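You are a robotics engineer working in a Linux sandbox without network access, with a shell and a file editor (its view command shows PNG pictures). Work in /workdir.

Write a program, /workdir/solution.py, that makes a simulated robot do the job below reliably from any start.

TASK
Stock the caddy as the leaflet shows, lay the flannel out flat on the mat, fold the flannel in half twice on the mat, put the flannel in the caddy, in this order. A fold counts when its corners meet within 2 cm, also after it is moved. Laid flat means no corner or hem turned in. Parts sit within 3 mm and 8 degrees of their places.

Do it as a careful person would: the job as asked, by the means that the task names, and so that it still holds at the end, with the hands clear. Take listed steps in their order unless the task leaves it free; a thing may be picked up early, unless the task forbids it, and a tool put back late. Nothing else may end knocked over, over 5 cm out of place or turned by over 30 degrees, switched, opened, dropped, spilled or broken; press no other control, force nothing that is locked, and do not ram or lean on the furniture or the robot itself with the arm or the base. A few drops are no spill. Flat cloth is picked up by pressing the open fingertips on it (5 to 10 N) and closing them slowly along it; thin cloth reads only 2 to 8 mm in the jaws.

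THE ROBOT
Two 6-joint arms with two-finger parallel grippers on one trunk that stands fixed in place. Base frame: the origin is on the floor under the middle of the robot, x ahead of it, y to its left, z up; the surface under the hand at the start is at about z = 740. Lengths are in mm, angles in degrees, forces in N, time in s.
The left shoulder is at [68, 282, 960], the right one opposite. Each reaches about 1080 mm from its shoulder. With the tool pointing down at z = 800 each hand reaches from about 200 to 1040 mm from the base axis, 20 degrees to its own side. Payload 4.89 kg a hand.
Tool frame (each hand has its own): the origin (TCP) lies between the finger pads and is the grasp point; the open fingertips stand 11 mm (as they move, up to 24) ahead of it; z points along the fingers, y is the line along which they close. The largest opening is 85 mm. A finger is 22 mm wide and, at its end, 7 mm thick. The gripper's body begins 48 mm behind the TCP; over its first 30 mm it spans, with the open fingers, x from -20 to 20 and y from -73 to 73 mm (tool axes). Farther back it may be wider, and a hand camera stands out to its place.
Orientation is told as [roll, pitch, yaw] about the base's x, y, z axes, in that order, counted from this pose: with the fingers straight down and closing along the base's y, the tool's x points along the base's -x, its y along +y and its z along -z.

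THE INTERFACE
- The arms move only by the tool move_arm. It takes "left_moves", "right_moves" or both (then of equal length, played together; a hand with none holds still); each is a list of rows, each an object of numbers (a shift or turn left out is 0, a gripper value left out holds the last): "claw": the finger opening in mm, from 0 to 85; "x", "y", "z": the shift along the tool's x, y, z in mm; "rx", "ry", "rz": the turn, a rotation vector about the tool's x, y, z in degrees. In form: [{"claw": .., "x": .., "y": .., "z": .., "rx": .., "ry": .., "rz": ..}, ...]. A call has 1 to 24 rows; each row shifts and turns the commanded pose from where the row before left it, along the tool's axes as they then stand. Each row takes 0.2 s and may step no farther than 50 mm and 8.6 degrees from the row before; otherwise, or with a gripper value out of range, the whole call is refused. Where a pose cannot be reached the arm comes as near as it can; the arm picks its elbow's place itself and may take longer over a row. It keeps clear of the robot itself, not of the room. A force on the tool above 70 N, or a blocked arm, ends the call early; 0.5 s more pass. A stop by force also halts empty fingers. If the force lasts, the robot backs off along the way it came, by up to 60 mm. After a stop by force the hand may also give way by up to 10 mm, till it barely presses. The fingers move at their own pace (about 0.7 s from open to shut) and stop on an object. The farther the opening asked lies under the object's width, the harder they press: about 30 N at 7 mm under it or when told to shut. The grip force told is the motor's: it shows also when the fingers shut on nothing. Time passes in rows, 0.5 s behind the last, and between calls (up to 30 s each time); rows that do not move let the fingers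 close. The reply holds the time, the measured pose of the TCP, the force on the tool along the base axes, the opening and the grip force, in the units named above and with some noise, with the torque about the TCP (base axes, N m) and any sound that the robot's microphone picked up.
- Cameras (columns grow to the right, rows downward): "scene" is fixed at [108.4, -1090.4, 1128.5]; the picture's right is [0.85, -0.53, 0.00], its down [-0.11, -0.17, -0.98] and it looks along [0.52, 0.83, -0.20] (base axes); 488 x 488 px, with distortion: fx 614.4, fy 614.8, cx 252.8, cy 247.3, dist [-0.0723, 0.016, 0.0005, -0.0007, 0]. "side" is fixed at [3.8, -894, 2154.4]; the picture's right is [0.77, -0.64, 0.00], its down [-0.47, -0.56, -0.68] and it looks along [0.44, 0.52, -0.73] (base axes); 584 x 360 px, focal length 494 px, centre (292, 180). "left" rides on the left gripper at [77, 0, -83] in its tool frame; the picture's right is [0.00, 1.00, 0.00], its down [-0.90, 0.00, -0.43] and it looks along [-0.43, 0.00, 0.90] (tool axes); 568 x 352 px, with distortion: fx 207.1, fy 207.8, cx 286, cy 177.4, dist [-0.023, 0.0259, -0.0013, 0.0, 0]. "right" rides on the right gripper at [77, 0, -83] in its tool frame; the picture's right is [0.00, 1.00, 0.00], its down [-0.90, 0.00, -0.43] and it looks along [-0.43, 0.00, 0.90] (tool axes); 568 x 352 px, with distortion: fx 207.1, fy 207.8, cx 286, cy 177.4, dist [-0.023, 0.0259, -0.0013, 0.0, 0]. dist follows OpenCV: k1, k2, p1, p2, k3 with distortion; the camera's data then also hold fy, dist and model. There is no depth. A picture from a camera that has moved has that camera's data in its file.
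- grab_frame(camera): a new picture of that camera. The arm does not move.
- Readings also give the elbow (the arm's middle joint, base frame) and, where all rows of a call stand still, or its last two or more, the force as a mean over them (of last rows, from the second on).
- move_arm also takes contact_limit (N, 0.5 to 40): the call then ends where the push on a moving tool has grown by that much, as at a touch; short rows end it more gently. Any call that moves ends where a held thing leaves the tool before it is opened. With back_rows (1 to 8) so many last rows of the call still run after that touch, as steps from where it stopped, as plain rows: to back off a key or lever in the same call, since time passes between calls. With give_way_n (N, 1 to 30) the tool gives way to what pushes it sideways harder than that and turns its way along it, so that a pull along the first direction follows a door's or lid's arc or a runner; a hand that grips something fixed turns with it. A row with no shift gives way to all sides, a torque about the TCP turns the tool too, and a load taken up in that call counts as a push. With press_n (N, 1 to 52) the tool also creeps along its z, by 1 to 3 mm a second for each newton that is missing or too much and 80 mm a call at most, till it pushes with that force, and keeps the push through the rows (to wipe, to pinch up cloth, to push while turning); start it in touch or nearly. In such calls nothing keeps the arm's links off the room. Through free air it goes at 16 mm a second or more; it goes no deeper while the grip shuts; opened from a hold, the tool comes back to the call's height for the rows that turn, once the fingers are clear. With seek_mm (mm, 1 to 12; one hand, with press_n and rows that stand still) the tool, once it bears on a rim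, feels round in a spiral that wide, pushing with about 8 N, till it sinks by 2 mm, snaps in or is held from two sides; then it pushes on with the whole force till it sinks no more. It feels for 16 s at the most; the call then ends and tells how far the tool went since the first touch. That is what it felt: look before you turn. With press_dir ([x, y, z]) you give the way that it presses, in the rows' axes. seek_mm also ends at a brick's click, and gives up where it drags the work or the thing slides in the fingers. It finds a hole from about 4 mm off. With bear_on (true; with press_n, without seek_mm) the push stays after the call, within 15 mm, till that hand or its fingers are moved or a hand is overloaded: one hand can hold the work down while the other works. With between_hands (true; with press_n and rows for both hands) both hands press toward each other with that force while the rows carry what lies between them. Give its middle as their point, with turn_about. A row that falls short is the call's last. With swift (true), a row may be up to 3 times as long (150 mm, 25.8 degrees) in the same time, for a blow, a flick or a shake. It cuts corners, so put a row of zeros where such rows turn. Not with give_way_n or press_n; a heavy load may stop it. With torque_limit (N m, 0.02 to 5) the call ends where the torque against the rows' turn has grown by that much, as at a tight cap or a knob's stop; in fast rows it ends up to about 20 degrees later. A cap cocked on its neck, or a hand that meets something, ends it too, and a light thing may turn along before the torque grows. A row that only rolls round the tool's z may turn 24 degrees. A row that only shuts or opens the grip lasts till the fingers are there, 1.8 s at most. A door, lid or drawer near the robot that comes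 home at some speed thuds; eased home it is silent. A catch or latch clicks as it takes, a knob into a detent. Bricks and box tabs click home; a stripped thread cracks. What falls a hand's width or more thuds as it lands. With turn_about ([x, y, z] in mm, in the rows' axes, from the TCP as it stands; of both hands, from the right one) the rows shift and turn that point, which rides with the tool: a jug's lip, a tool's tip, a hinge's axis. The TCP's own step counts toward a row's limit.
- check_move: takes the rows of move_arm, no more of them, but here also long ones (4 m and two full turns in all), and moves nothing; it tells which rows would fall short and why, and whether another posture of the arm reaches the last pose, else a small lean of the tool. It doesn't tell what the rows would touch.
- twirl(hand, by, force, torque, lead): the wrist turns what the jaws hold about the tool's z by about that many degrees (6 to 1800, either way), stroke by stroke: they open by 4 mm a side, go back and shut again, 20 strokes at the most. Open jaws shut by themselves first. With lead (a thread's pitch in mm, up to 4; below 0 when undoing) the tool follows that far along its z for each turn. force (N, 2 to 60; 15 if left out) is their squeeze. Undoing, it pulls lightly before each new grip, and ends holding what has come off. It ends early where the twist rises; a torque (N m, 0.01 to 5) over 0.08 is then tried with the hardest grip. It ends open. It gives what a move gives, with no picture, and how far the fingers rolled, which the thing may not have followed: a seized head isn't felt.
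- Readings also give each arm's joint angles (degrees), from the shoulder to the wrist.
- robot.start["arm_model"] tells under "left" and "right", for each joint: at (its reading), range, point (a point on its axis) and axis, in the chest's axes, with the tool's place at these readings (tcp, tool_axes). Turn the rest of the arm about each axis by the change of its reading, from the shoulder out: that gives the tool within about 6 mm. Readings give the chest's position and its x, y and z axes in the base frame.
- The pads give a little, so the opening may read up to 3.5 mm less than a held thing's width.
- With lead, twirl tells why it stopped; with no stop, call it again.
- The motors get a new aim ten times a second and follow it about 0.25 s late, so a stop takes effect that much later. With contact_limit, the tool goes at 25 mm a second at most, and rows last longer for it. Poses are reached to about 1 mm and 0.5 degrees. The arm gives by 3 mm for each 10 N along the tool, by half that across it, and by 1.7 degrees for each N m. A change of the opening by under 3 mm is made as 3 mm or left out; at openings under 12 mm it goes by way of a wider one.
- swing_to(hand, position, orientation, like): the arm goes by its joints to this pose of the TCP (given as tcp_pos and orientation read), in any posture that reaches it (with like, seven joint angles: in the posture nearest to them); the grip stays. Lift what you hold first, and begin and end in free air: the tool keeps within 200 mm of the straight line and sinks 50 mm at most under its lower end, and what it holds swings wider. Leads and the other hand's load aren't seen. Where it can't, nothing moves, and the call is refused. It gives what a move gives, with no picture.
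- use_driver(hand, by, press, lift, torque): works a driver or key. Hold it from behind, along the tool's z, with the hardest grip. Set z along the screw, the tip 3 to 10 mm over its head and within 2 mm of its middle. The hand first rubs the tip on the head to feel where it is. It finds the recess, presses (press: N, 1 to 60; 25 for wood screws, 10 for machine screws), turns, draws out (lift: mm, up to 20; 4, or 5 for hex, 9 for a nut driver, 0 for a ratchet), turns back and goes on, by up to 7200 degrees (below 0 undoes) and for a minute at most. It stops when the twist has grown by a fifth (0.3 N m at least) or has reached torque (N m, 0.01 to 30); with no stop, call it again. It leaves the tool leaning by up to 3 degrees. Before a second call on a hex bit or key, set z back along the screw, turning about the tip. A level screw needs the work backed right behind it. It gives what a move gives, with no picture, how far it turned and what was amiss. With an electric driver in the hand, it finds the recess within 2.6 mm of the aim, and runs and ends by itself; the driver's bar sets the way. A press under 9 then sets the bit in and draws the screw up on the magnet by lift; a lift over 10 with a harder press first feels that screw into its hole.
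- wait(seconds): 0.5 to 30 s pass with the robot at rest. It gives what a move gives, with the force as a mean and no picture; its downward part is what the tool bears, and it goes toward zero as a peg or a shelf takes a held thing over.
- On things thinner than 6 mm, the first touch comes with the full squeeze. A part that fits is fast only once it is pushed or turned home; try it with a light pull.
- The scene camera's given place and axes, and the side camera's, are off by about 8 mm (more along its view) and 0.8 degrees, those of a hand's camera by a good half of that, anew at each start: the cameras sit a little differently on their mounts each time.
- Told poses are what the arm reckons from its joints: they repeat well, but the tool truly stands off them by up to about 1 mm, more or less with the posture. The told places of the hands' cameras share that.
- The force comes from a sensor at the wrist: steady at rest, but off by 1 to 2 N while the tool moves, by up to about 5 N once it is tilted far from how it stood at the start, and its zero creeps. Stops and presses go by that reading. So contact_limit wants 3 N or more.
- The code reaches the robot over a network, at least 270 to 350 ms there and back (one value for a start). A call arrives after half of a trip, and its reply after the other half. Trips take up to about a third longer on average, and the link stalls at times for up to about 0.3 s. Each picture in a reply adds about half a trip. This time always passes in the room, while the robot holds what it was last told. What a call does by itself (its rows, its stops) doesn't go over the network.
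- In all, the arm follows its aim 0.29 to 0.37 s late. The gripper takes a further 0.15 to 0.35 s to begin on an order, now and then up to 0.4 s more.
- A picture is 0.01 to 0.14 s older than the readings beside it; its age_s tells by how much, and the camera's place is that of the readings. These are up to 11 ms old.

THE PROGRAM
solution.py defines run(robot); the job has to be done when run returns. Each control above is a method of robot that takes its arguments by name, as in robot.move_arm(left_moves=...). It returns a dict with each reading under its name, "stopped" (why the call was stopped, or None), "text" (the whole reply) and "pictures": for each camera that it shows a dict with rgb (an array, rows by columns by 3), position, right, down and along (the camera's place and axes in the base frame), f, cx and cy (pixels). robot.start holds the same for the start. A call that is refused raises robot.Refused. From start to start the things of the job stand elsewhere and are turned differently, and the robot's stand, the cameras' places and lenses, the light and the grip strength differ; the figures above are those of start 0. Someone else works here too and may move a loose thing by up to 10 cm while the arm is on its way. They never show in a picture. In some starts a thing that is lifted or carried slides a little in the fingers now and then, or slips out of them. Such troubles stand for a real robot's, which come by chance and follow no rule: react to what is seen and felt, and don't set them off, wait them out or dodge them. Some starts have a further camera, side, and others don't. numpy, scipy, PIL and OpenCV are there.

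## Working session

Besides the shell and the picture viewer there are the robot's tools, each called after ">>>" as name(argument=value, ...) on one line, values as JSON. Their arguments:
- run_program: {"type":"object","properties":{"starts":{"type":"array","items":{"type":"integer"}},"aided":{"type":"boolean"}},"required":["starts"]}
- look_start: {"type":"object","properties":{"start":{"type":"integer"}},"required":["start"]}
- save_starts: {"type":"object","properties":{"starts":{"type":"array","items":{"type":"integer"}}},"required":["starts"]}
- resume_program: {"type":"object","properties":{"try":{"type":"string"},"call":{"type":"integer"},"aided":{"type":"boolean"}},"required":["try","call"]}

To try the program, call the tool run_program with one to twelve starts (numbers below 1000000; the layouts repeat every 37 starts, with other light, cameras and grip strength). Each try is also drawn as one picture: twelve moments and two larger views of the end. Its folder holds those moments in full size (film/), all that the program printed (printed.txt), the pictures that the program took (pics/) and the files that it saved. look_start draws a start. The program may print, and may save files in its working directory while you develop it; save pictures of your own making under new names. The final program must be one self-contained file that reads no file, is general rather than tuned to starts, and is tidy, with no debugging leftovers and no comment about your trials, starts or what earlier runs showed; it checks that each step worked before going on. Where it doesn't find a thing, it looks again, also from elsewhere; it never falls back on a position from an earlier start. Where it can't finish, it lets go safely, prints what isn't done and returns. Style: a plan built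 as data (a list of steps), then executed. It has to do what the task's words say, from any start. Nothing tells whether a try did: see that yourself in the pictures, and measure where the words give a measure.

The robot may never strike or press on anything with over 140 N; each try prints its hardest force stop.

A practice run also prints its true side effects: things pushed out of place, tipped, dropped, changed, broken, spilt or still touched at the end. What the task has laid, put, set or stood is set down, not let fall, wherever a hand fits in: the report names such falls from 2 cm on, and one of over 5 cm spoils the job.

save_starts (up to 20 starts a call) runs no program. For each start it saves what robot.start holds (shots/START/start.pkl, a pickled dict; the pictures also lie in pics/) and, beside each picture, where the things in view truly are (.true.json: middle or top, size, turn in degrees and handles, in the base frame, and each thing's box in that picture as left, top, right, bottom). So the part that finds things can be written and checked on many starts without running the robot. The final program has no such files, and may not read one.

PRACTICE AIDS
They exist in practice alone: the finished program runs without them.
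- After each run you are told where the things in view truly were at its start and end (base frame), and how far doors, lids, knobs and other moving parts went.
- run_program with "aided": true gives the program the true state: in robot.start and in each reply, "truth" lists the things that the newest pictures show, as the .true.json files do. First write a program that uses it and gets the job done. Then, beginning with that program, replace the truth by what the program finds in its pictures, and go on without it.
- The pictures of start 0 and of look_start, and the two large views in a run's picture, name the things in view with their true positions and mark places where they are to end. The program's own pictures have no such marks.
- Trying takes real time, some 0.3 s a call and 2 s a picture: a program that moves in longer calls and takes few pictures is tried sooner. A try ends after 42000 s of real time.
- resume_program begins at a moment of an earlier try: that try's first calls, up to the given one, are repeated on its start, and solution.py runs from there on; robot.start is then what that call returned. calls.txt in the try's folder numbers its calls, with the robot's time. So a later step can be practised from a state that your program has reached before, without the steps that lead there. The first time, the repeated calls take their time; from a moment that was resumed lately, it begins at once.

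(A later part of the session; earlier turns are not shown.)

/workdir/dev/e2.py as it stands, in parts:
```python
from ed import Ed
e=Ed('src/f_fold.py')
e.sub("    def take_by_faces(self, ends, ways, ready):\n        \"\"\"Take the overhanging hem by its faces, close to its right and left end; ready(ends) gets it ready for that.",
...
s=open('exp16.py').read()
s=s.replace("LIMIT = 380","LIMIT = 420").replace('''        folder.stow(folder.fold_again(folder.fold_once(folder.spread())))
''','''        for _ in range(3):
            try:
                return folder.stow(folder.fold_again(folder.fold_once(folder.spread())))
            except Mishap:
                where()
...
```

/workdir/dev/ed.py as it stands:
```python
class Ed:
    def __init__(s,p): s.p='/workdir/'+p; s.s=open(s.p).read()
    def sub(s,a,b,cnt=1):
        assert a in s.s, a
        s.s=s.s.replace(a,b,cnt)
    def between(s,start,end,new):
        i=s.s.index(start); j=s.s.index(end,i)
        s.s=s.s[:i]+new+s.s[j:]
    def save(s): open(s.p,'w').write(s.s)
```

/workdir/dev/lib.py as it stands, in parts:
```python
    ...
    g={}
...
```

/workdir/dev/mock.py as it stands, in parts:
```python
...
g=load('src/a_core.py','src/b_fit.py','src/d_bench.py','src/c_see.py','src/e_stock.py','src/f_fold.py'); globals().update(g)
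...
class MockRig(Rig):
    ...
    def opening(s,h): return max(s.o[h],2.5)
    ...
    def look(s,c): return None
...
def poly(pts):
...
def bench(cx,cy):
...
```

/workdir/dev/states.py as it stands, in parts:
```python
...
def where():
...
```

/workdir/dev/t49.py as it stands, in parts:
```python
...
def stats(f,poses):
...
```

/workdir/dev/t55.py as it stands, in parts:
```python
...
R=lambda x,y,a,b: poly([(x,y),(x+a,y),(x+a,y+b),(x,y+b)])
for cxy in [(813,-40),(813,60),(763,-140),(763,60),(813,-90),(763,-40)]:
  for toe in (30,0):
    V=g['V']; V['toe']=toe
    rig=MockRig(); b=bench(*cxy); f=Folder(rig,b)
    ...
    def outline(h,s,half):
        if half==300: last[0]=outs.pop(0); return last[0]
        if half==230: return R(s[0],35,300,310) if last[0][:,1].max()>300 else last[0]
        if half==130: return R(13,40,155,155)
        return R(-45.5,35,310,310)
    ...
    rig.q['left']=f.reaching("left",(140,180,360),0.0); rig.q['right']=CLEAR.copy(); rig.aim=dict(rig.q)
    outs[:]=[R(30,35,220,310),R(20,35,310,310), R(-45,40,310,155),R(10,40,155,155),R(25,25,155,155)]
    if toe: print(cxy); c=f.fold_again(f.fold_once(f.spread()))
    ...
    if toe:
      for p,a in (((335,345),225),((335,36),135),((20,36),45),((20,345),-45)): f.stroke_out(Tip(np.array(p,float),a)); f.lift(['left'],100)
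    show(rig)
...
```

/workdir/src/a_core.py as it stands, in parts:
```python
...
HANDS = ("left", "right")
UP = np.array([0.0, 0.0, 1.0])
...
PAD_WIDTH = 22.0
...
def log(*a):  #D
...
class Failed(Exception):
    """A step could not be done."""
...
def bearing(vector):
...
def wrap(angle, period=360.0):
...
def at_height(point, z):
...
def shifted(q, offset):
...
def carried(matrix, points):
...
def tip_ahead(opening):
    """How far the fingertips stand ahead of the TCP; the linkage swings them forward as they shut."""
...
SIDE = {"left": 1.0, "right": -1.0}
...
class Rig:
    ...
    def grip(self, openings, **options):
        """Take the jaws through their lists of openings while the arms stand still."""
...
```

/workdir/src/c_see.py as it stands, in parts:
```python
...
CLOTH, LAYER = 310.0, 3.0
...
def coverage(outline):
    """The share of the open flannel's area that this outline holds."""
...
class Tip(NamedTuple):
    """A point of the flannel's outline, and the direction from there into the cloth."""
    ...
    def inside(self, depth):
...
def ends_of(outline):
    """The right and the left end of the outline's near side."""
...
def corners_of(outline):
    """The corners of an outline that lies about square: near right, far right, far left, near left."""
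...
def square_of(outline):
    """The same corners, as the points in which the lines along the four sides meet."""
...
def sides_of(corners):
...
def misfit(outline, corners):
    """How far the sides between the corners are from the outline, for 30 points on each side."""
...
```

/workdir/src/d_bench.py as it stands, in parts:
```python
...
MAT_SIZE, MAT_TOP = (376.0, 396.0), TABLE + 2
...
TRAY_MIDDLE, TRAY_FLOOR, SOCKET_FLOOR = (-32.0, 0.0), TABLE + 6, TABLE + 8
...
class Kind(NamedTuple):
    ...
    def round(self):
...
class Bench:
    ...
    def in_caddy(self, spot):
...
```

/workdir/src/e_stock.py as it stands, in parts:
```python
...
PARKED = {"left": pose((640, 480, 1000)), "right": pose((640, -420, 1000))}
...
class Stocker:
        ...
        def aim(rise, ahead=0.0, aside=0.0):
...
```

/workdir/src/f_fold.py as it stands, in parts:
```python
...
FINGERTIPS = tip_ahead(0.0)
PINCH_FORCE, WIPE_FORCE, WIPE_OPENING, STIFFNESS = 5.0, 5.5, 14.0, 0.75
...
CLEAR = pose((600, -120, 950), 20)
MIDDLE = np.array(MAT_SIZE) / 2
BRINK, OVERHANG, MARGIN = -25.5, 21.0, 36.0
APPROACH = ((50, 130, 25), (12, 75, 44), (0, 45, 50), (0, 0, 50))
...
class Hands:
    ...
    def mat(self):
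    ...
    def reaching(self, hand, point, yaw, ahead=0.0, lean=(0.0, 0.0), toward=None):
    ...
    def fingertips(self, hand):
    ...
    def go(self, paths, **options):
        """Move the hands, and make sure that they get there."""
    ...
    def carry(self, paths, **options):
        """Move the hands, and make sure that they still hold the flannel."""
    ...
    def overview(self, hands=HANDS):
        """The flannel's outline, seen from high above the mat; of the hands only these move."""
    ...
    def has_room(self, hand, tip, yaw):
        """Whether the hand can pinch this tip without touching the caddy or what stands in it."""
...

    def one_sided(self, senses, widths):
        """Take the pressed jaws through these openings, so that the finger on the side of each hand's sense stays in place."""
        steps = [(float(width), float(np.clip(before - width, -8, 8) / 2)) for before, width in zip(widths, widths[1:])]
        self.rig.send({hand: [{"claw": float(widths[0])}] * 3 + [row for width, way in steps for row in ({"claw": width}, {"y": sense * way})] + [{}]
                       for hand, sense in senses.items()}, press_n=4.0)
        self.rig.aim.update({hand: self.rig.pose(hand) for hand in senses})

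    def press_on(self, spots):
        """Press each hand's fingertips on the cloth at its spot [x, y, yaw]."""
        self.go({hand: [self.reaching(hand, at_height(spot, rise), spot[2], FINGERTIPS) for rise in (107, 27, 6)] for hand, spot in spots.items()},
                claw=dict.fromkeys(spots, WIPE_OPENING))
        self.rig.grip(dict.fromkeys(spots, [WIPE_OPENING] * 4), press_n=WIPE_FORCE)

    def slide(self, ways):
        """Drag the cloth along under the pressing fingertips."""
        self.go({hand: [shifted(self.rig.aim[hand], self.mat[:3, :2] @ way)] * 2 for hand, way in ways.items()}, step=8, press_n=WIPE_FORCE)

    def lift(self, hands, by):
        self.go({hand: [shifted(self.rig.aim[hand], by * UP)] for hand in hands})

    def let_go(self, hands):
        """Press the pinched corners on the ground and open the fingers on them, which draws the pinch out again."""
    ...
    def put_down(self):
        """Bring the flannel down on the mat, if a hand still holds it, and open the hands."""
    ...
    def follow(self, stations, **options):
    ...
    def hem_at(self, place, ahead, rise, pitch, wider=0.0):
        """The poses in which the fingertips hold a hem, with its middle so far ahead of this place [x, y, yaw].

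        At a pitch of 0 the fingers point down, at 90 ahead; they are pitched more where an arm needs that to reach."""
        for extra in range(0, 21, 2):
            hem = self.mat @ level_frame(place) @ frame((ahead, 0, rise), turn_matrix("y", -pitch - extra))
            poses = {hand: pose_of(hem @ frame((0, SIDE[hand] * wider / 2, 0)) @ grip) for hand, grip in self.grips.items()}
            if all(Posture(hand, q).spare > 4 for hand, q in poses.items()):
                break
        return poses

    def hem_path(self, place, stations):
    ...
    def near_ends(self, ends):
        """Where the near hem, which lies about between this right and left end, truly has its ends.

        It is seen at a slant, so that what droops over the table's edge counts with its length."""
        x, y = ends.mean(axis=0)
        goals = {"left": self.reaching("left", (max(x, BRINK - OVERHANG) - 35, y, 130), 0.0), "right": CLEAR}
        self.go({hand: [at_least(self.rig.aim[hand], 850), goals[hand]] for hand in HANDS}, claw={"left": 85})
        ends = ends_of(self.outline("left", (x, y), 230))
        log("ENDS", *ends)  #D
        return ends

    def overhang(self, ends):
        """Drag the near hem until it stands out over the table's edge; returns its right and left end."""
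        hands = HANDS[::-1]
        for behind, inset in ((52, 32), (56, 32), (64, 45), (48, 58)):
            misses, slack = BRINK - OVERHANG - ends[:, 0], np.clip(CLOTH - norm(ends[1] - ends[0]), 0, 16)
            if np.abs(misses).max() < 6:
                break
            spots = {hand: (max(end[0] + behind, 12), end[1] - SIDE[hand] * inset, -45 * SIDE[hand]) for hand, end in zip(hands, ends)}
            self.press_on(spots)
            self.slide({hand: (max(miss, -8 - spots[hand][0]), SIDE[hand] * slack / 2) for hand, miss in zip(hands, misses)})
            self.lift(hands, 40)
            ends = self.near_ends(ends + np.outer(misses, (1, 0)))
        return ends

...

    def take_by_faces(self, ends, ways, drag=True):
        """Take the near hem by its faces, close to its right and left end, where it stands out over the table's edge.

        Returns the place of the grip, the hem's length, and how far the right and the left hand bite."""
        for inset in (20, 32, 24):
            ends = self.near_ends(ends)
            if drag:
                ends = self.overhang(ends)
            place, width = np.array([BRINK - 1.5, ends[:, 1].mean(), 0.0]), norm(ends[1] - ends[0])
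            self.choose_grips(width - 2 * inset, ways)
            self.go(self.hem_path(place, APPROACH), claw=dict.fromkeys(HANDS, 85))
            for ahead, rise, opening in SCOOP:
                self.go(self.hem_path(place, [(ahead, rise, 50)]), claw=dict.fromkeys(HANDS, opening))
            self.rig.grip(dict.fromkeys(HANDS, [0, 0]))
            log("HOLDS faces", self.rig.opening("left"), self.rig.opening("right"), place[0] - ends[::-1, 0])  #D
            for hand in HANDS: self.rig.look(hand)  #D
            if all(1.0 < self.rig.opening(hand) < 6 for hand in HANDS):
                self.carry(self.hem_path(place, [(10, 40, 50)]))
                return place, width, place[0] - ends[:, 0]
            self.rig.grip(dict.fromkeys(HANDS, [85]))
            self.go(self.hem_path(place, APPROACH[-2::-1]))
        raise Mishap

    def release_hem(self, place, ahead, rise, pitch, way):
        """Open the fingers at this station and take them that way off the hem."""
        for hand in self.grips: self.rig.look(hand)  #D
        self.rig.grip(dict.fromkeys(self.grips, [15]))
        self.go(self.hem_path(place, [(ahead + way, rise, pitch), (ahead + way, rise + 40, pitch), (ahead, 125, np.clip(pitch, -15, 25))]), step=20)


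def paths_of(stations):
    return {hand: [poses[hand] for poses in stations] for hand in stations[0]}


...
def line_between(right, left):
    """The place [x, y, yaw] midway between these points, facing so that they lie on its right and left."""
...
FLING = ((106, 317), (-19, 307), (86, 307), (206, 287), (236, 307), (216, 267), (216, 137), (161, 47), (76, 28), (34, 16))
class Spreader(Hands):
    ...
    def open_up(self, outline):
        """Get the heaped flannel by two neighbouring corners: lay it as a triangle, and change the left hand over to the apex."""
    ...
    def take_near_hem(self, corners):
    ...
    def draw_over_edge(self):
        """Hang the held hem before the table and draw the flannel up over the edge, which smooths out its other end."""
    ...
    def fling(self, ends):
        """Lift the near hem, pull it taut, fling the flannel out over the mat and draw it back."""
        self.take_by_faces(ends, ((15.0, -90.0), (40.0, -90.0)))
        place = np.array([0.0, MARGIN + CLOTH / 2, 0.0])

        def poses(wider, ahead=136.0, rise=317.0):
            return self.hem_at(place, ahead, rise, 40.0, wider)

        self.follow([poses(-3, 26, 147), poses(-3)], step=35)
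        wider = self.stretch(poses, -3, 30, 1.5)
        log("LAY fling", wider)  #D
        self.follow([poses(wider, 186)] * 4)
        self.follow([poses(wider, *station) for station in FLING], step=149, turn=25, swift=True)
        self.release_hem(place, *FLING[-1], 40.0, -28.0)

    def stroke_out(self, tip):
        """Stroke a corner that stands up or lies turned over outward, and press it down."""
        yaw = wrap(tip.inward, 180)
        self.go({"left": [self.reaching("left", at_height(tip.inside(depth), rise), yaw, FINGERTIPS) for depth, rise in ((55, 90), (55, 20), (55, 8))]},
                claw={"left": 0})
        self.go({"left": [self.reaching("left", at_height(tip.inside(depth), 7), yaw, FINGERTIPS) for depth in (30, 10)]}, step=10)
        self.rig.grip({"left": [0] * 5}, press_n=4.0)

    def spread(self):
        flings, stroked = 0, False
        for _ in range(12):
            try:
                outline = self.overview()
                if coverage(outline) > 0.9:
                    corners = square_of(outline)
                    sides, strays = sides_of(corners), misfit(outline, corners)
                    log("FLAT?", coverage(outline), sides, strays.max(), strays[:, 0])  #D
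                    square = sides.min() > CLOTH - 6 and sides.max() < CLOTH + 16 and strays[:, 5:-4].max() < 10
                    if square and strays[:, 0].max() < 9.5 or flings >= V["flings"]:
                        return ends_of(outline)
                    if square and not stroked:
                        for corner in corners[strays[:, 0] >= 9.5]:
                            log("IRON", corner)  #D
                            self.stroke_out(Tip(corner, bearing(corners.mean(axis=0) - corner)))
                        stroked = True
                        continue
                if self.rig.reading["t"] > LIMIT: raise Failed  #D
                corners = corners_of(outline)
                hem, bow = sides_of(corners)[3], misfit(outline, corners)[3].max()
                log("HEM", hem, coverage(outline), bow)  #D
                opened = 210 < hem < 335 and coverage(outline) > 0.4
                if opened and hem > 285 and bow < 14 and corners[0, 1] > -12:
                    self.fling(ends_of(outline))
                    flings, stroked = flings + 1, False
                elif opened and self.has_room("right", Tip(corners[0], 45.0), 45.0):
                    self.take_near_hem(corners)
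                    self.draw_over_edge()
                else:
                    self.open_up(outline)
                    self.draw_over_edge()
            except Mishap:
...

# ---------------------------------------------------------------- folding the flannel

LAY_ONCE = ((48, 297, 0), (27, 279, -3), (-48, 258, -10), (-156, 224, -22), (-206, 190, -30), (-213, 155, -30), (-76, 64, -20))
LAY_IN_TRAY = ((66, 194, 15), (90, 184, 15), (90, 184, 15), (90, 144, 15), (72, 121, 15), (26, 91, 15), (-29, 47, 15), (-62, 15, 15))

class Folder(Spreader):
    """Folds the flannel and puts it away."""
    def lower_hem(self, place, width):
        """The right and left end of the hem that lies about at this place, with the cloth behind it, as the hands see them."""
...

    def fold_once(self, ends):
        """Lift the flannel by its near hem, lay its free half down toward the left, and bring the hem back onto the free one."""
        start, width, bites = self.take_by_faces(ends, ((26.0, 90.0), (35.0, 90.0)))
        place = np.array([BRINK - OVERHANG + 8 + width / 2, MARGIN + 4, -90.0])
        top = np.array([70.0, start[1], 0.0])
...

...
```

```bash
cd /workdir; python dev/t59.py 043 900 | grep -A4 "start24\|start5 \|start6 " | cut -c1-200; grep -n "pic 2[89] \|pic 3[01] " runs/043_start5/log.txt | cut -c1-150; grep -n "pic 4[0-3] " runs/043_start24/log.txt | cut -c1-150; cd dev; python pq.py 4 0.62 f 043_start5:26,27,28,29,30,31 043_start24:17,20,21,22,23,24,25,27,40,41
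```

```text
043_start24   from 60,9,1 23,319,1: [p10 52/60,1 25/23,1] [p11 -41/-34,-4 -47/-42,-5] R1.6 L1.6
  from 23,31,1 19,349,1: [p18 19/23,1 19/19,1] [p19 -51/-34,-26 -59/-48,-27] [p20 -50/-33,-25 -53/-41,-24] [p21 -50/-31,-26 -53/-40,-24] [p22 -49/-31,-26 -53/-39,-23] R2.6 L2.6
  from 30,36,1 8,350,1: [p28 31/30,1 14/8,1] [p29 -40/-14,0 -27/-12,-1] [p30 -41/-14,2 -43/-27,-7] R3.2 L3.2 [p36 24/52,1 11/13,1] [p37 -47/-12,0 -43/-25,-1] R3.2 L3.2
043_start3   from 51,31,9 50,340,2: [p18 49/51,9 51/50,2] [p19 -43/-40,3 -42/-43,-1] R1.6 L2.0 [p25 20/21,7 16/16,1] [p26 -42/-39,4 -47/-44,-3] R1.6 L2.0 [p38 -47/-43,-6 -48/-43,-6] R2.8 L2.4 [p46 11/
043_start5   from 32,31,1 43,343,1: [p10 27/32,1 40/43,1] [p11 -36/-35,-6 -28/-31,-1] [p12 -46/-36,-13 -42/-41,-2] R10.7 L1.9 [p15 -47/-36,-15 -42/-40,-2] R1.9 L1.9 [p21 22/21,1 20/21,1] [p22 -26/-8,1
043_start6   from 75,4,2 21,301,18: [p10 65/75,2 22/21,18] [p11 -47/-33,-1 -46/-41,19] R3.2 L2.1
  from 26,15,1 -13,305,9: [p18 10/26,1 -11/-13,9] [p19 -30/-10,-1 -62/-56,-26] [p20 -39/-21,-1 -62/-56,-21] [p21 -43/-24,-1 -63/-56,-23] [p22 -45/-24,-1 -63/-56,-23] R2.1 L2.3
  from 25,49,1 -5,349,4: [p29 11/25,1 2/-5,4] [p30 -43/-25,-1 -35/-31,-7] [p31 -44/-26,-1 -49/-36,-21] R1.6 L3.7 [p37 16/30,1 8/1,4] [p38 -42/-28,-6 -31/-21,-1] [p39 -46/-28,-6 -46/-32,-22] R2.1 L2.8 
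043_start8   from 51,13,1 12,324,5: [p8 44/51,1 14/12,5] [p9 -34/-28,-1 -48/-44,0] [p10 -45/-38,-7 -48/-44,0] R1.6 L1.6 [p16 15/16,1 18/18,4] [p17 -36/-31,-2 -46/-41,0] [p18 -44/-38,-5 -46/-41,0] R1.6
043_start9   from 38,27,1 23,337,1: [p14 34/38,1 27/23,1] [p15 -42/-35,-8 -44/-44,-4] R1.6 L1.9 [p21 23/25,1 11/9,2] [p22 -44/-38,-9 -46/-44,-3] R1.9 L1.9 [p31 -49/-48,3 -49/-48,-1] R2.9 L2.4 [p39 6/1
201:   pic 28 scene [[826, 153, 748], [866, 218, 817], [563, 224, 804], [560, 215, 690]] 825.0 0.46
202:   pic 29 right [[826, 153, 748], [866, 218, 817], [563, 224, 804], [561, 215, 690]] 825.0 0.46
203:   pic 30 left [[826, 153, 748], [866, 218, 817], [563, 224, 804], [560, 215, 690]] 825.0 0.46
205:   pic 31 scene [[826, 153, 748], [866, 218, 817], [563, 224, 804], [560, 215, 690]] 825.0 0.46
271:   pic 40 scene [[922, 281, 809], [892, 249, 743], [594, 278, 714], [612, 280, 804]] 831.0 0.38
272:   pic 41 right [[922, 281, 809], [892, 249, 743], [594, 278, 714], [612, 280, 805]] 831.0 0.38
273:   pic 42 left [[922, 281, 809], [892, 249, 743], [594, 278, 714], [612, 280, 805]] 831.0 0.38
275:   pic 43 scene [[922, 281, 809], [892, 249, 743], [594, 278, 714], [612, 280, 805]] 831.0 0.38
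```

View /workdir/v/a.png

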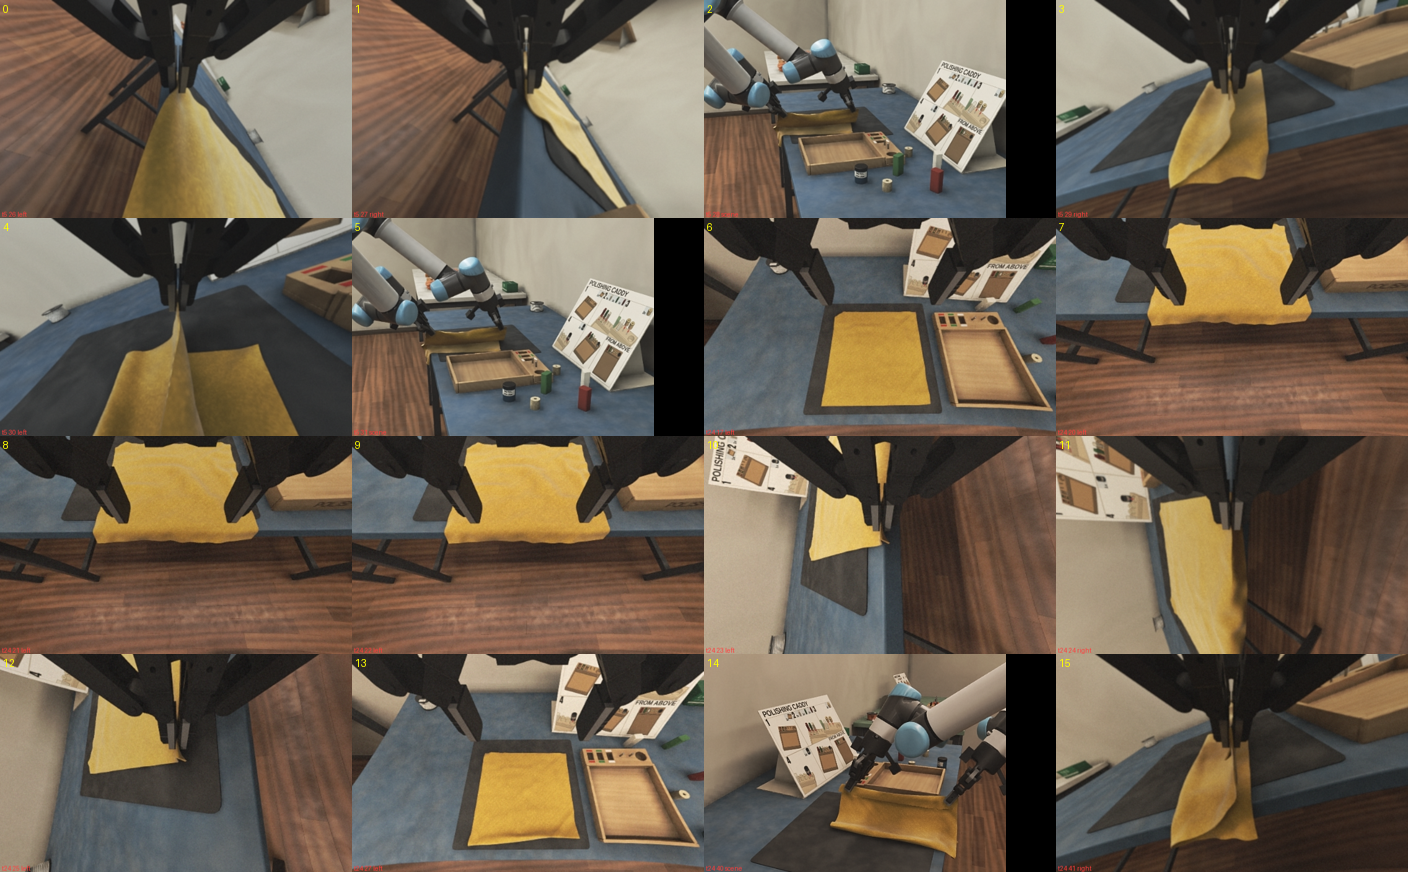

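```bash
cd /workdir; awk '/pic 17 /,/pic 20 /' runs/043_start24/log.txt | cut -c1-230; head -1 runs/043_start24/log.txt | cut -c40-; awk '/pic 20 /,/pic 28 /' runs/043_start5/log.txt | grep -v "^   t" | cut -c1-200;  cd dev; python pq.py 4 0.62 f 043_start5:20,21,22,23,24,25 043_start24:18,19
```

```text
   pic 17 left [[664, 505, 743], [956, 483, 743], [980, 190, 743], [668, 187, 743]] 750.0 1.0
FLAT? 1.04 [315.4 313.4 317.5 316.6] 16.12 [ 4.3  2.8 16.1  1. ]
HEM 313.71 1.04 4.26
   t 257.5 w 4 n 8   L [629.  344.6 872.8   0.1  -0.1  -0. ] F[0.1 0.3 0.2] o85.1 g0.0 R [ 599.5 -119.8  949.8   -0.2   -0.1   20.1] F[0.  0.  0.7] o14.7 g0.0
   pic 18 left [[664, 505, 743], [956, 483, 743], [980, 190, 743], [668, 187, 743]] 750.0 1.0
ENDS [19.  32.8] [ 19.  346.8]
   t 261.6 w 7 n 12   R [714.5 219.4 771.9   1.5   1.2  44.7] F[-0.1 -0.8  0.6] o14.7 g0.0 L [715.5 470.2 772.7  -0.1   0.2 -45.1] F[-0.3  0.   0. ] o13.4 g0.0
   t 263.5 w 10 n 4 {'press_n': 5.5}  R [714.8 219.5 767.6   1.6   1.2  44.7] F[-1.8 -1.1  6.7] o14.7 g0.0 L [715.5 470.  767.7   0.1   0.4 -45. ] F[-1.3 -0.3  6.4] o13.4 g0.1
   t 266.6 w 26 n 10 {'press_n': 5.5}  R [651.2 219.3 767.7   1.8   1.1  44.7] F[ 4.8 -0.4  6.7] o14.4 g0.1 L [652.3 470.8 767.8   0.2   0.2 -45.1] F[ 4.3 -0.1  5. ] o13.4 g0.0
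   t 267.8 w 8 n 1   R [649.  219.1 803.5   1.4   1.1  44.7] F[-0.9 -0.8  0.2] o14.1 g0.0 L [650.2 470.5 805.2  -0.1   0.1 -45. ] F[ 0.   0.  -0.7] o13.4 g0.0
   t 271.5 w 16 n 9   L [561.2 344.6 869.9  -0.3  -0.1   0.1] F[0.2 0.4 0.1] o85.1 g0.0 R [ 600.6 -120.5  945.1   -0.5    0.4   20.2] F[-0.2  0.  -0.2] o14.1 g0.1
   pic 19 left [[596, 474, 715], [883, 469, 743], [897, 172, 743], [610, 173, 716]] 758.0 0.91
ENDS [-51.5  19.8] [-59.5 310.8]
   t 276.3 w 11 n 11   R [654.  206.5 768.8  -0.2   0.1  45.2] F[0.  0.2 0.7] o14.1 g0.1 L [656.8 434.  772.   -0.1  -0.  -45. ] F[ 0.2 -0.2  0.1] o14.4 g0.1
   t 278.1 w 12 n 4 {'press_n': 5.5}  R [653.9 206.8 767.5  -0.1  -0.   45.2] F[-0.7 -0.5  5.6] o14.1 g0.2 L [656.6 434.  767.7  -0.1  -0.  -45. ] F[-2.1 -0.4  9.9] o14.4 g0.0
   t 281.0 w 26 n 3 {'press_n': 5.5}  R [658.4 200.1 767.4  -0.3   0.3  45.2] F[-2.3  2.5  5. ] o14.7 g0.7 L [669.9 442.6 767.5   0.1   0.1 -45. ] F[ 0.3 -0.2  5. ] o14.4 g0.6
   t 282.4 w 9 n 1   R [659.  199.  804.8  -0.4   0.2  45.2] F[-0.2 -0.4  0.2] o14.1 g0.0 L [669.2 442.2 805.6  -0.1   0.1 -45. ] F[ 0.1  0.  -0.5] o14.1 g0.2
   t 286.1 w 6 n 9   L [562.7 321.  870.4  -0.4   0.1  -0.2] F[ 0.   0.2 -0.3] o85.1 g0.1 R [ 600.9 -120.3  947.2   -0.1   -0.3   19.7] F[-0.2 -0.5 -0.2] o14.1 g0.1
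   pic 20 left [[603, 482, 718], [883, 469, 743], [897, 172, 743], [611, 170, 717]] 755.0 0.91
0, 0, 0, 0, 832.51, 353.33, -0.03]
   pic 20 left [[931, 442, 746], [616, 457, 743], [616, 145, 743], [914, 126, 743]] 756.0 0.99
FLAT? 1.02 [308.  314.1 319.5 315.4] 7.86 [6.  7.9 1.1 5.7]
   pic 21 left [[931, 442, 746], [616, 457, 743], [616, 145, 743], [914, 126, 743]] 756.0 0.99
ENDS [22.5 30.5] [ 20.5 347.5]
   pic 22 left [[870, 440, 745], [555, 456, 735], [586, 147, 743], [847, 122, 743]] 755.0 0.95
ENDS [-26.5  33. ] [-47.5 346. ]
   pic 23 left [[868, 432, 746], [556, 458, 736], [567, 151, 709], [830, 117, 743]] 751.0 0.94
ENDS [-56.5  40.5] [-47.5 347.5]
   pic 24 left [[868, 432, 746], [556, 458, 736], [568, 151, 710], [830, 117, 743]] 751.0 0.94
ENDS [-55.5  40. ] [-47.5 347. ]
   pic 25 left [[868, 432, 746], [556, 459, 736], [567, 150, 711], [830, 117, 743]] 752.0 0.94
ENDS [-53.5  41.5] [-47.5 347.5]
HOLDS faces 1.9 2.2 [20.5 26.5]
   pic 26 left [[869, 431, 746], [559, 459, 749], [568, 153, 741], [827, 116, 743]] 756.0 0.95
   pic 27 right [[869, 431, 746], [559, 459, 749], [568, 153, 741], [827, 116, 743]] 756.0 0.95
   pic 28 scene [[826, 153, 748], [866, 218, 817], [563, 224, 804], [560, 215, 690]] 825.0 0.46
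```

View /workdir/v/a.png

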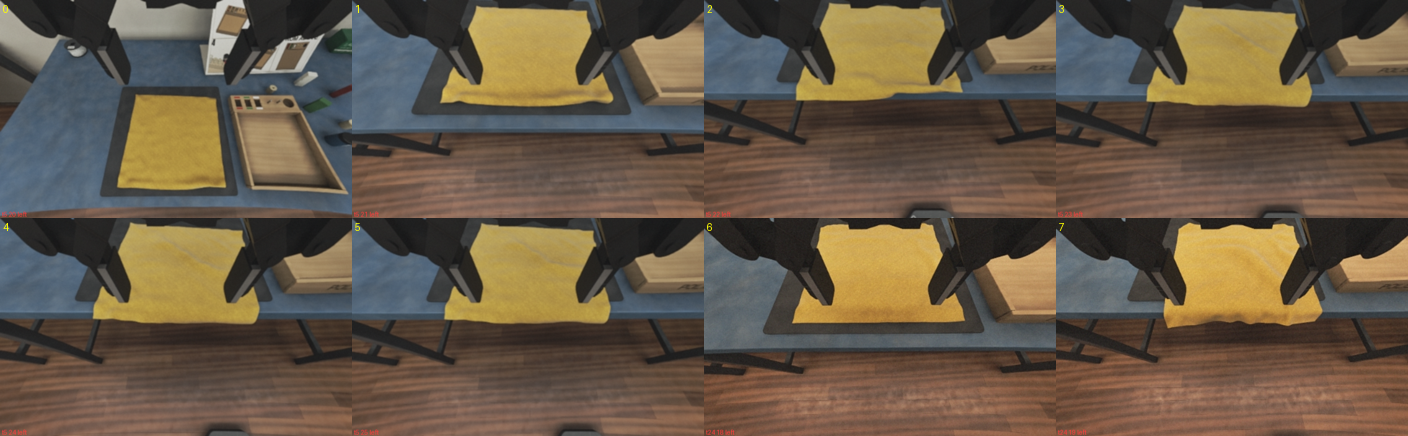

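```bash
cd /workdir/dev; python t60.py 043_start6:16,17,27,28,36 043_start13:16,23,24,32 043_start15:16,17 043_start24:16
```

```text
(no output)
```

View /workdir/v/a.png

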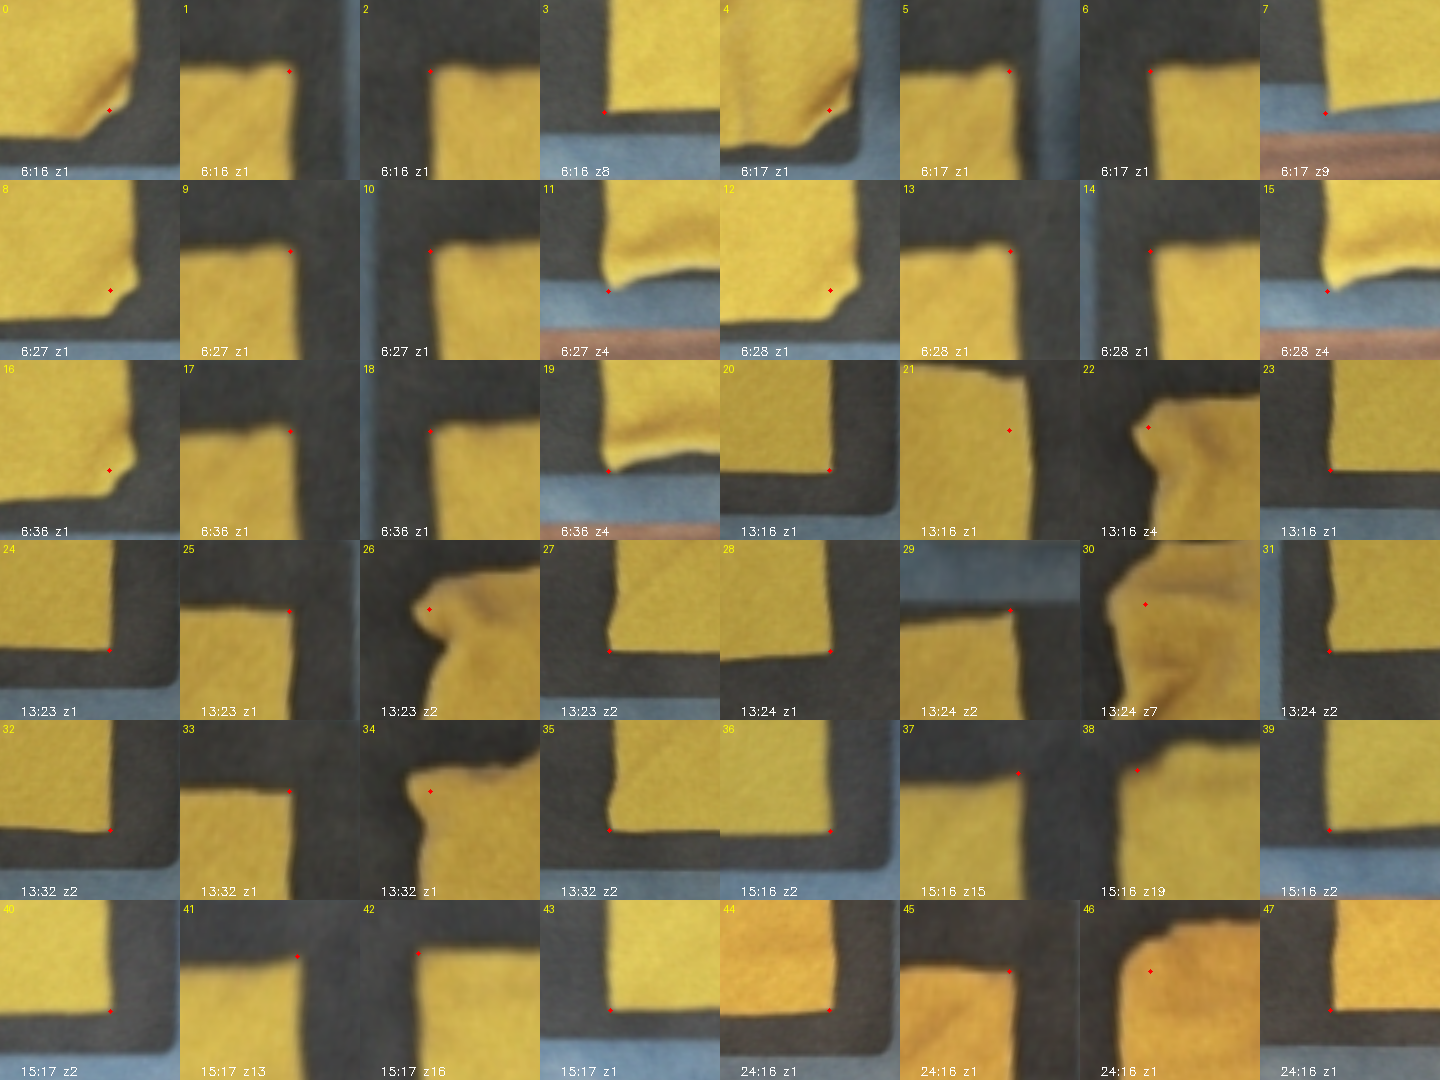

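```bash
cd /workdir; grep -B3 "HOLDS faces 1.9 10.7" runs/043_start5/log.txt | cut -c1-220;  grep -B3 "HOLDS faces 2.8 10.8" runs/043_start18/log.txt | cut -c1-220; cd dev; cp ../src/f_fold.py f_fold_v9.txt; cat > e3.py <<'E'
from ed import Ed
e=Ed('src/f_fold.py')
e.sub("BRINK, OVERHANG, MARGIN = -25.5, 21.0, 36.0","BRINK, OVERHANG, MARGIN = -25.5, 22.0, 36.0")
e.between("    def one_sided","    def press_on","")
e.sub('''    def lift(self, hands, by):
        self.go({hand: [shifted(self.rig.aim[hand], by * UP)] for hand in hands})

''','')
e.sub('''step=8, press_n=WIPE_FORCE)
''','''step=8, press_n=WIPE_FORCE)
        self.go({hand: [shifted(self.rig.aim[hand], 18 * UP)] * 3 for hand in ways}, claw=dict.fromkeys(ways, 32))
''')
e.sub('''"""Drag the cloth along under the pressing fingertips."""''','''"""Drag the cloth along under the pressing fingertips, and lift them off it."""''')
e.sub("            self.lift(hands, 40)\n","")
e.sub('''self.reaching("left", (max(x, BRINK - OVERHANG) - 35, y, 130), 0.0)''','''self.reaching("left", (max(x, BRINK - OVERHANG) - 57, y, 127), 0.0, lean=(12.0, 0.0))''')
e.sub('''        ends = ends_of(self.outline("left", (x, y), 230))
''','''        ends = ends_of(self.outline("left", (x, y), 230)) + (2, 0)
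''')
e.sub('''            self.slide({hand: (max(miss, -8 - spots[hand][0]), SIDE''','''            self.slide({hand: (max(miss + 4 * (miss > 4), -8 - spots[hand][0]), SIDE''')
e.sub("    def take_by_faces(self, ends, ways, drag=True):","    def take_by_faces(self, ends, ways, layers=1):")
e.sub("            if drag:\n","            if layers == 1:\n")
e.sub("if all(1.0 < self.rig.opening(hand) < 6 for hand in HANDS):","if all(1.0 < self.rig.opening(hand) < 4 + 2 * layers for hand in HANDS):")
e.between("    def release_hem","def paths_of",'''    def release_hem(self, place, station, way, layers=1):
        """Open the fingers at this station and take them that way off the hem."""
        ahead, rise, pitch = station
        for hand in self.grips: self.rig.look(hand)  #D
        self.rig.grip(dict.fromkeys(HANDS, [12 + 3 * layers]))
        self.go(self.hem_path(place, [(ahead + way, rise, pitch), (ahead + way, rise + 40, pitch), (ahead, 125, np.clip(pitch, -15, 25))]), step=20)


''')
e.sub("self.release_hem(place, *FLING[-1], 40.0, -28.0)","self.release_hem(place, (*FLING[-1], 40.0), -28.0)")
e.between("    def stroke_out","# ---------------------------------------------------------------- folding",'''    def stroke_out(self, tip):
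        """Stroke a corner that stands up or lies turned over outward."""
        def at(depth, rise):
            return self.reaching("left", at_height(tip.inside(depth), rise), wrap(tip.inward, 180), FINGERTIPS)

        self.go({"left": [at(55, 90), at(55, 25), at(55, 9)]}, claw={"left": 0})
        self.go({"left": [at(40, 6.5), at(20, 6), at(2, 6), at(2, 25)]}, step=10)

    def lies_flat(self, outline):
        """Whether the flannel lies flat, after any corners that are turned in have been stroked once."""
        for last in (False, True):
            corners = square_of(outline)
            sides, strays = sides_of(corners), misfit(outline, corners)
            log("FLAT?", coverage(outline), sides, strays.max(), strays[:, 0])  #D
            square, turned = sides.min() > CLOTH - 6 and sides.max() < CLOTH + 16 and strays[:, 5:-4].max() < 10, corners[strays[:, 0] > 9.5]
            if last or not square or not len(turned):
                return square and not len(turned), outline
            for corner in turned:
                log("IRON", corner)  #D
                self.stroke_out(Tip(corner, bearing(corners.mean(axis=0) - corner)))
            outline = self.overview()

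    def spread(self):
        flings, flung = 0, False
        for _ in range(16):
            try:
                outline = self.overview()
                if coverage(outline) > 0.9:
                    flat, outline = self.lies_flat(outline)
                    if flat or flings >= V["flings"]:
                        return ends_of(outline)
                if self.rig.reading["t"] > LIMIT: raise Failed  #D
                corners = corners_of(outline)
                hem, bow = sides_of(corners)[3], misfit(outline, corners)[3].max()
                log("HEM", hem, coverage(outline), bow)  #D
                opened = 210 < hem < 335 and coverage(outline) > 0.4
                pinchable = opened and self.has_room("right", Tip(corners[0], 45.0), 45.0)
                flung = opened and hem > 285 and bow < 14 and corners[0, 1] > -12 and not (flung and pinchable)
                if flung:
                    self.fling(ends_of(outline))
                    flings += 1
                    continue
                if pinchable:
                    self.take_near_hem(corners)
                else:
                    self.open_up(outline)
                self.draw_over_edge()
            except Mishap:
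                where()  #D
                flung = False
                self.put_down()
        raise Failed("the flannel would not lie flat")


''')
e.sub("LAY_ONCE = ","LAY_HALF = ")
e.sub("(72, 121, 15), (26, 91, 15), (-29, 47, 15), (-62, 15, 15))","(72, 121, 15), (29, 91, 18), (-22, 49, 24), (-52, 18, 28))")
i=e.s.index("    def fold_once(")
e.s=e.s[:i]+'''    def fold(self, corners, layers, toes, near):
        """Lift the flannel by its near hem, lay its free half down toward the left, and bring the hem back onto the free one."""
        start, width, bites = self.take_by_faces(corners, [(toe, 90.0) for toe in toes], layers)
        place = np.array([near + 6 / layers + width / 2, MARGIN + 4, -90.0])
        top = np.array([70.0, start[1], 0.0])
        self.follow([self.hem_at(start, 55, 157, 40), self.hem_at(top, 0, 318, 20)]
                    + [self.hem_at(top + share * (place - top), 45 * share, 318, 20 * (1 - share)) for share in (0.25, 0.5, 0.75, 1.0)], step=30)
        for last in (False, False, True):
            self.carry(self.hem_path(place, [(48, 318, 0)] * 4 + list(LAY_HALF)), step=25)
            self.rig.look("scene")  #D
            ends = self.lower_hem(place, width)
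            miss = near - 1 - ends[0, 0]
            if abs(miss) < 7 or last:
                break
            self.carry(self.hem_path(place, [(-43, 183, -10)]))
            place[0] += 0.75 * miss
        goal = line_between(*ends + np.outer(bites + V["short%d" % layers], (0, 1)))
        self.carry(self.hem_path(goal, ((-35, 36, -25), (0, 13 + 3 * layers, -27))), step=15)
        self.release_hem(goal, (0, 13 + 3 * layers, -27), 20, layers)
        return self.folded()

    def fold_once(self, ends):
        return self.fold(ends, 1, (26.0, 35.0), BRINK - OVERHANG)

    def fold_again(self, corners):
        return self.fold(corners[[0, 3]], 2, (-25.0, 25.0), 6.0 if V["push"] else BRINK - OVERHANG)

    def folded(self):
        corners = square_of(self.overview())
        log("FOLDED", sides_of(corners), corners.round().tolist())  #D
        return corners

    def push(self, corners):
        far, way = corners[1:3].mean(axis=0), BRINK - OVERHANG - corners[[0, 3], 0].mean()

        def at(ahead, rise):
            return self.reaching("left", at_height(far + (PAD_WIDTH / 2 + ahead, 0), rise), 0.0, tip_ahead(85))

        self.go({"left": [at(14, 80), at(14, 20), at(14, 2)]}, claw={"left": 85})
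        self.go({"left": [at(14, 1.5), at(way - 4, 1.5), at(way + 10, 2), at(way + 10, 30)]}, step=8)
        log("PUSHED")  #D
        return corners + (way, 0)

    def stow(self, corners):
        """Take the folded flannel by the faces of all its layers, and lay it in the caddy's tray."""
        if V["push"]:  #D
            corners = self.push(corners)  #D
        place = self.take_by_faces(corners[[0, 3]], ((-8.0, -90.0), (25.0, -90.0)), 4)[0]
        tray = self.bench.in_caddy(TRAY_MIDDLE)
        tray = at_height(carried(np.linalg.inv(self.mat), at_height(tray, MAT_TOP)), tray[2] - self.bench.mat[2])
        self.carry(self.hem_path(place, ((50, 100, 40), (100, 160, 25), (130, 194, 15))), step=25)
        self.rig.look("scene")  #D
        self.carry(self.hem_path(tray, LAY_IN_TRAY), step=20)
        self.release_hem(tray, LAY_IN_TRAY[-1], -16, 4)
        self.go({"right": [PARKED["right"]], "left": [self.reaching("left", at_height(tray[:2] + (40, 0), 200), 0.0)]}, claw={"left": 85})
        log("STOWED")  #D
        self.rig.look("left")
'''
e.save()
open('exp18.py','w').write('''

LIMIT = 420
V = {"flings": 4, "short1": 0, "short2": 0, "push": 0}
''')
s=open('t55.py').read()
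s=s.replace("for toe in (30,0):","for toe in (30,):").replace("V['toe']=toe","V['push']=cxy[0]==813").replace("R(10,40,155,155),R(25,25,155,155)","R(6 if V['push'] else -45,55,158,158)").replace("; f.lift(['left'],100)","").replace("f.stroke_out(Tip(np.array(p,float),a))","rig.q['left']=f.reaching('left',(140,180,360),0.0); rig.aim=dict(rig.q); f.stroke_out(Tip(np.array(p,float),a))")
s=s.replace("if half==230: return R(s[0],35,300,310) if last[0][:,1].max()>300 else last[0]","if half==230: return R(s[0]-2,35,300,310) if last[0][:,1].max()>300 else last[0]\n        if half==110: return R(s[0],s[1],10,10)")
open('t55.py','w').write(s)
E
python e3.py; python t55.py exp18.py
```

```text
   t 198.9 w 12 n 1   L [550.4 422.9 755.1  48.5  17.2 -83.2] F[ 0.6 -2.3 -0.6] o16.3 g0.0 R [549.5 151.9 753.   40.7  44.6 -71. ] F[-0.2 -1.7  0.5] o15.9 g0.1
   t 200.8 w 14 n 1   L [546.1 423.  758.2  48.5  17.2 -83.2] F[ 0.9 -1.8 -0.4] o1.9 g20.7 R [546.  152.2 756.9  40.7  44.7 -70.9] F[-0.5 -2.6  1.1] o10.7 g20.5
   t 202.2 w 12 n 2   L [546.1 423.  758.3  48.5  17.2 -83.2] F[ 1.2 -1.5 -0.4] o1.9 g21.1 R [546.  152.2 756.9  40.7  44.7 -70.9] F[-0.2 -2.6  1.1] o10.7 g20.4
HOLDS faces 1.9 10.7 [15.5 19.5]
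   t 330.6 w 13 n 1   L [552.9 243.1 754.3  49.8  -0.4 -90.1] F[-2.4 -1.8  0. ] o7.6 g3.2 R [553.4 119.9 754.2  38.6  49.3 -68.7] F[0.7 1.2 0.3] o16.4 g0.1
   t 332.6 w 20 n 1   L [549.9 242.9 758.4  49.9  -0.4 -90.1] F[ 1.7 -2.   2.4] o2.8 g12.6 R [549.7 120.5 757.4  38.6  49.2 -68.8] F[ 0.5  1.5 -0.4] o10.8 g26.3
   t 333.9 w 13 n 2   L [549.9 242.9 758.4  49.9  -0.4 -90.1] F[ 1.8 -2.   2.5] o2.8 g11.9 R [549.7 120.5 757.3  38.6  49.2 -68.8] F[0.1 1.6 0.1] o10.8 g25.4
HOLDS faces 2.8 10.8 [18.5 19.5]
(813, -40)
   fold<fold_again gap 10 spare -35 roll 78 reg 0.81 lean 52 rows 62 caddy 28 low 16 bend 216 body 297
   release_hem<stow gap 33 spare 244 roll 97 reg 0.93 lean 36 rows 8 caddy 3 low 9 bend 182 body 477
   t 219
(813, 60)
   fold<fold_again gap -17 spare -71 roll 67 reg 0.71 lean 52 rows 62 caddy 21 low 15 bend 205 body 292
   release_hem<stow gap 33 spare 264 roll 106 reg 0.96 lean 36 rows 8 caddy 3 low 9 bend 180 body 488
   t 221
(763, -140)
   release_hem<stow gap 33 spare 193 roll 87 reg 0.90 lean 36 rows 8 caddy 3 low 9 bend 186 body 393
   t 210
(763, 60)
   take_by_faces<stow gap 33 spare 13 roll 127 reg 0.87 lean 54 rows 31 caddy 66 low 1 bend 244 body 201
   release_hem<stow gap 33 spare 243 roll 107 reg 0.96 lean 36 rows 8 caddy 3 low 9 bend 185 body 443
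   t 215
(813, -90)
   fold<fold_again gap 12 spare -47 roll 84 reg 0.86 lean 52 rows 63 caddy 42 low 17 bend 219 body 309
   release_hem<fold<fold_again gap 52 spare -2 roll 33 reg 0.96 lean 26 rows 8 caddy 28 low 16 bend 160 body 595
   release_hem<stow gap 33 spare 215 roll 93 reg 0.92 lean 36 rows 8 caddy 3 low 9 bend 182 body 458
   t 218
(763, -40)
   release_hem<stow gap 33 spare 229 roll 98 reg 0.93 lean 36 rows 8 caddy 3 low 9 bend 187 body 429
   t 211
```

```bash
cd /workdir/dev; cat > t63.py <<'E'
from mock import *
g['V']={"short2":0}
Tip.refound=lambda s,o: s; Tip.squared=lambda s,o: s.point
R=lambda x,y,a,b: poly([(x,y),(x+a,y),(x+a,y+b),(x,y+b)])
for near in (-47,6):
 for toes in ((-25,25),(-20,30),(-15,35),(-10,35),(-5,35),(0,35)):
  W=[]
  for cxy in [(813,-40),(813,60),(763,-140),(763,60),(813,-90)]:
    rig=MockRig(); b=bench(*cxy); f=Folder(rig,b)
    f.outline=lambda h,s,half: R(-47,55,310,158); f.folded=lambda: None
    f.lower_hem=lambda place,width: np.array([(near,55.),(near+158,55.)])
    rig.q['left']=f.reaching("left",(140,180,360),0.0); rig.q['right']=CLEAR.copy(); rig.aim=dict(rig.q)
    f.fold(np.array([(-47,55.),(-47,213.)]),2,toes,near)
    S=np.array(list(rig.stats.values())); W.append([S[:,0].min(),S[:,1].min(),S[:,6].min(),S[:,7].min(),S[:,9].min()])
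  print(near,toes,'gap spare caddy low body',np.array(W).min(0).round())
E
python t63.py
```

```text
-47 (-25, 25) gap spare caddy low body [ 20.  -4.  19.   1. 212.]
-47 (-20, 30) gap spare caddy low body [ 28.   4.  22.   1. 206.]
-47 (-15, 35) gap spare caddy low body [ 41.   6.  24.   1. 202.]
-47 (-10, 35) gap spare caddy low body [ 46.  13.  26.   1. 201.]
-47 (-5, 35) gap spare caddy low body [ 35.  15.  28.   1. 203.]
-47 (0, 35) gap spare caddy low body [ 26.  20.  29.   1. 207.]
6 (-25, 25) gap spare caddy low body [-25. -72.  19.   1. 212.]
6 (-20, 30) gap spare caddy low body [  3. -63.  22.   1. 206.]
6 (-15, 35) gap spare caddy low body [ 14. -56.  24.   1. 202.]
6 (-10, 35) gap spare caddy low body [ 18. -56.  26.   1. 201.]
6 (-5, 35) gap spare caddy low body [ 20. -56.  26.   1. 203.]
6 (0, 35) gap spare caddy low body [ 19. -56.  26.   1. 207.]
```

```bash
cd /workdir/dev; cat > e4.py <<'E'
from ed import Ed
e=Ed('src/f_fold.py')
e.sub("-pitch - extra))","-pitch - np.copysign(extra, pitch)))")
e.sub("(-25.0, 25.0)","(-12.0, 35.0)")
e.sub("((-8.0, -90.0), (25.0, -90.0)), 4)","((0.0, -90.0), (35.0, -90.0)), 4)")
e.sub("[(ahead, rise, 50)]), claw","[(ahead / layers, rise / layers + 1.5 * (layers - 1), 50)]), claw")
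e.save()
E
python e4.py; python t55.py exp18.py; for s in 0 1 3 8 9 13 15 18; do t=$(awk '/^   t /{t=$2} /^FOLDED/{print t; exit}' ../runs/043_start$s/log.txt); echo -n "$s t=$t: "; grep -n "" ../runs/043_start$s/calls.txt | grep -A1 " $t" | cut -c1-90 | tr '\n' '|'; echo; done
```

```text
(813, -40)
   release_hem<stow gap 38 spare 225 roll 94 reg 0.84 lean 43 rows 8 caddy 2 low 9 bend 184 body 473
   t 219
(813, 60)
   release_hem<stow gap 38 spare 276 roll 103 reg 0.88 lean 43 rows 8 caddy 2 low 9 bend 185 body 503
   t 221
(763, -140)
   release_hem<stow gap 38 spare 193 roll 82 reg 0.79 lean 43 rows 8 caddy 2 low 9 bend 184 body 393
   t 211
(763, 60)
   take_by_faces<fold<fold_again gap 51 spare 13 roll 71 reg 0.84 lean 58 rows 28 caddy 43 low 1 bend 242 body 201
   take_by_faces<stow gap 38 spare 20 roll 126 reg 0.96 lean 58 rows 31 caddy 63 low 4 bend 248 body 206
   release_hem<stow gap 38 spare 259 roll 105 reg 0.88 lean 43 rows 8 caddy 2 low 9 bend 190 body 459
   t 215
(813, -90)
   fold<fold_again gap 47 spare -50 roll 90 reg 0.83 lean 56 rows 68 caddy 24 low 15 bend 220 body 315
   release_hem<stow gap 38 spare 195 roll 89 reg 0.81 lean 43 rows 8 caddy 2 low 9 bend 182 body 456
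   t 219
(763, -40)
   release_hem<stow gap 38 spare 224 roll 94 reg 0.84 lean 43 rows 8 caddy 2 low 9 bend 190 body 424
   t 212
0 t=365.4: 162:162 365.4 s move_arm|163:163 365.8 s grab_frame|
1 t=337.0: 148:148 337.0 s move_arm|149:149 337.3 s grab_frame|
3 t=421.4: 181:181 421.4 s move_arm|182:182 421.8 s grab_frame|
8 t=281.0: 123:123 281.0 s move_arm|124:124 281.4 s grab_frame|
9 t=360.4: 147:147 360.4 s move_arm|148:148 360.7 s grab_frame|
13 t=433.0: 198:198 433.0 s move_arm|199:199 433.4 s grab_frame|
15 t=301.3: 128:128 301.3 s move_arm|129:129 301.6 s grab_frame|
18 t=313.2: 143:143 313.2 s move_arm|144:144 313.6 s grab_frame|
```

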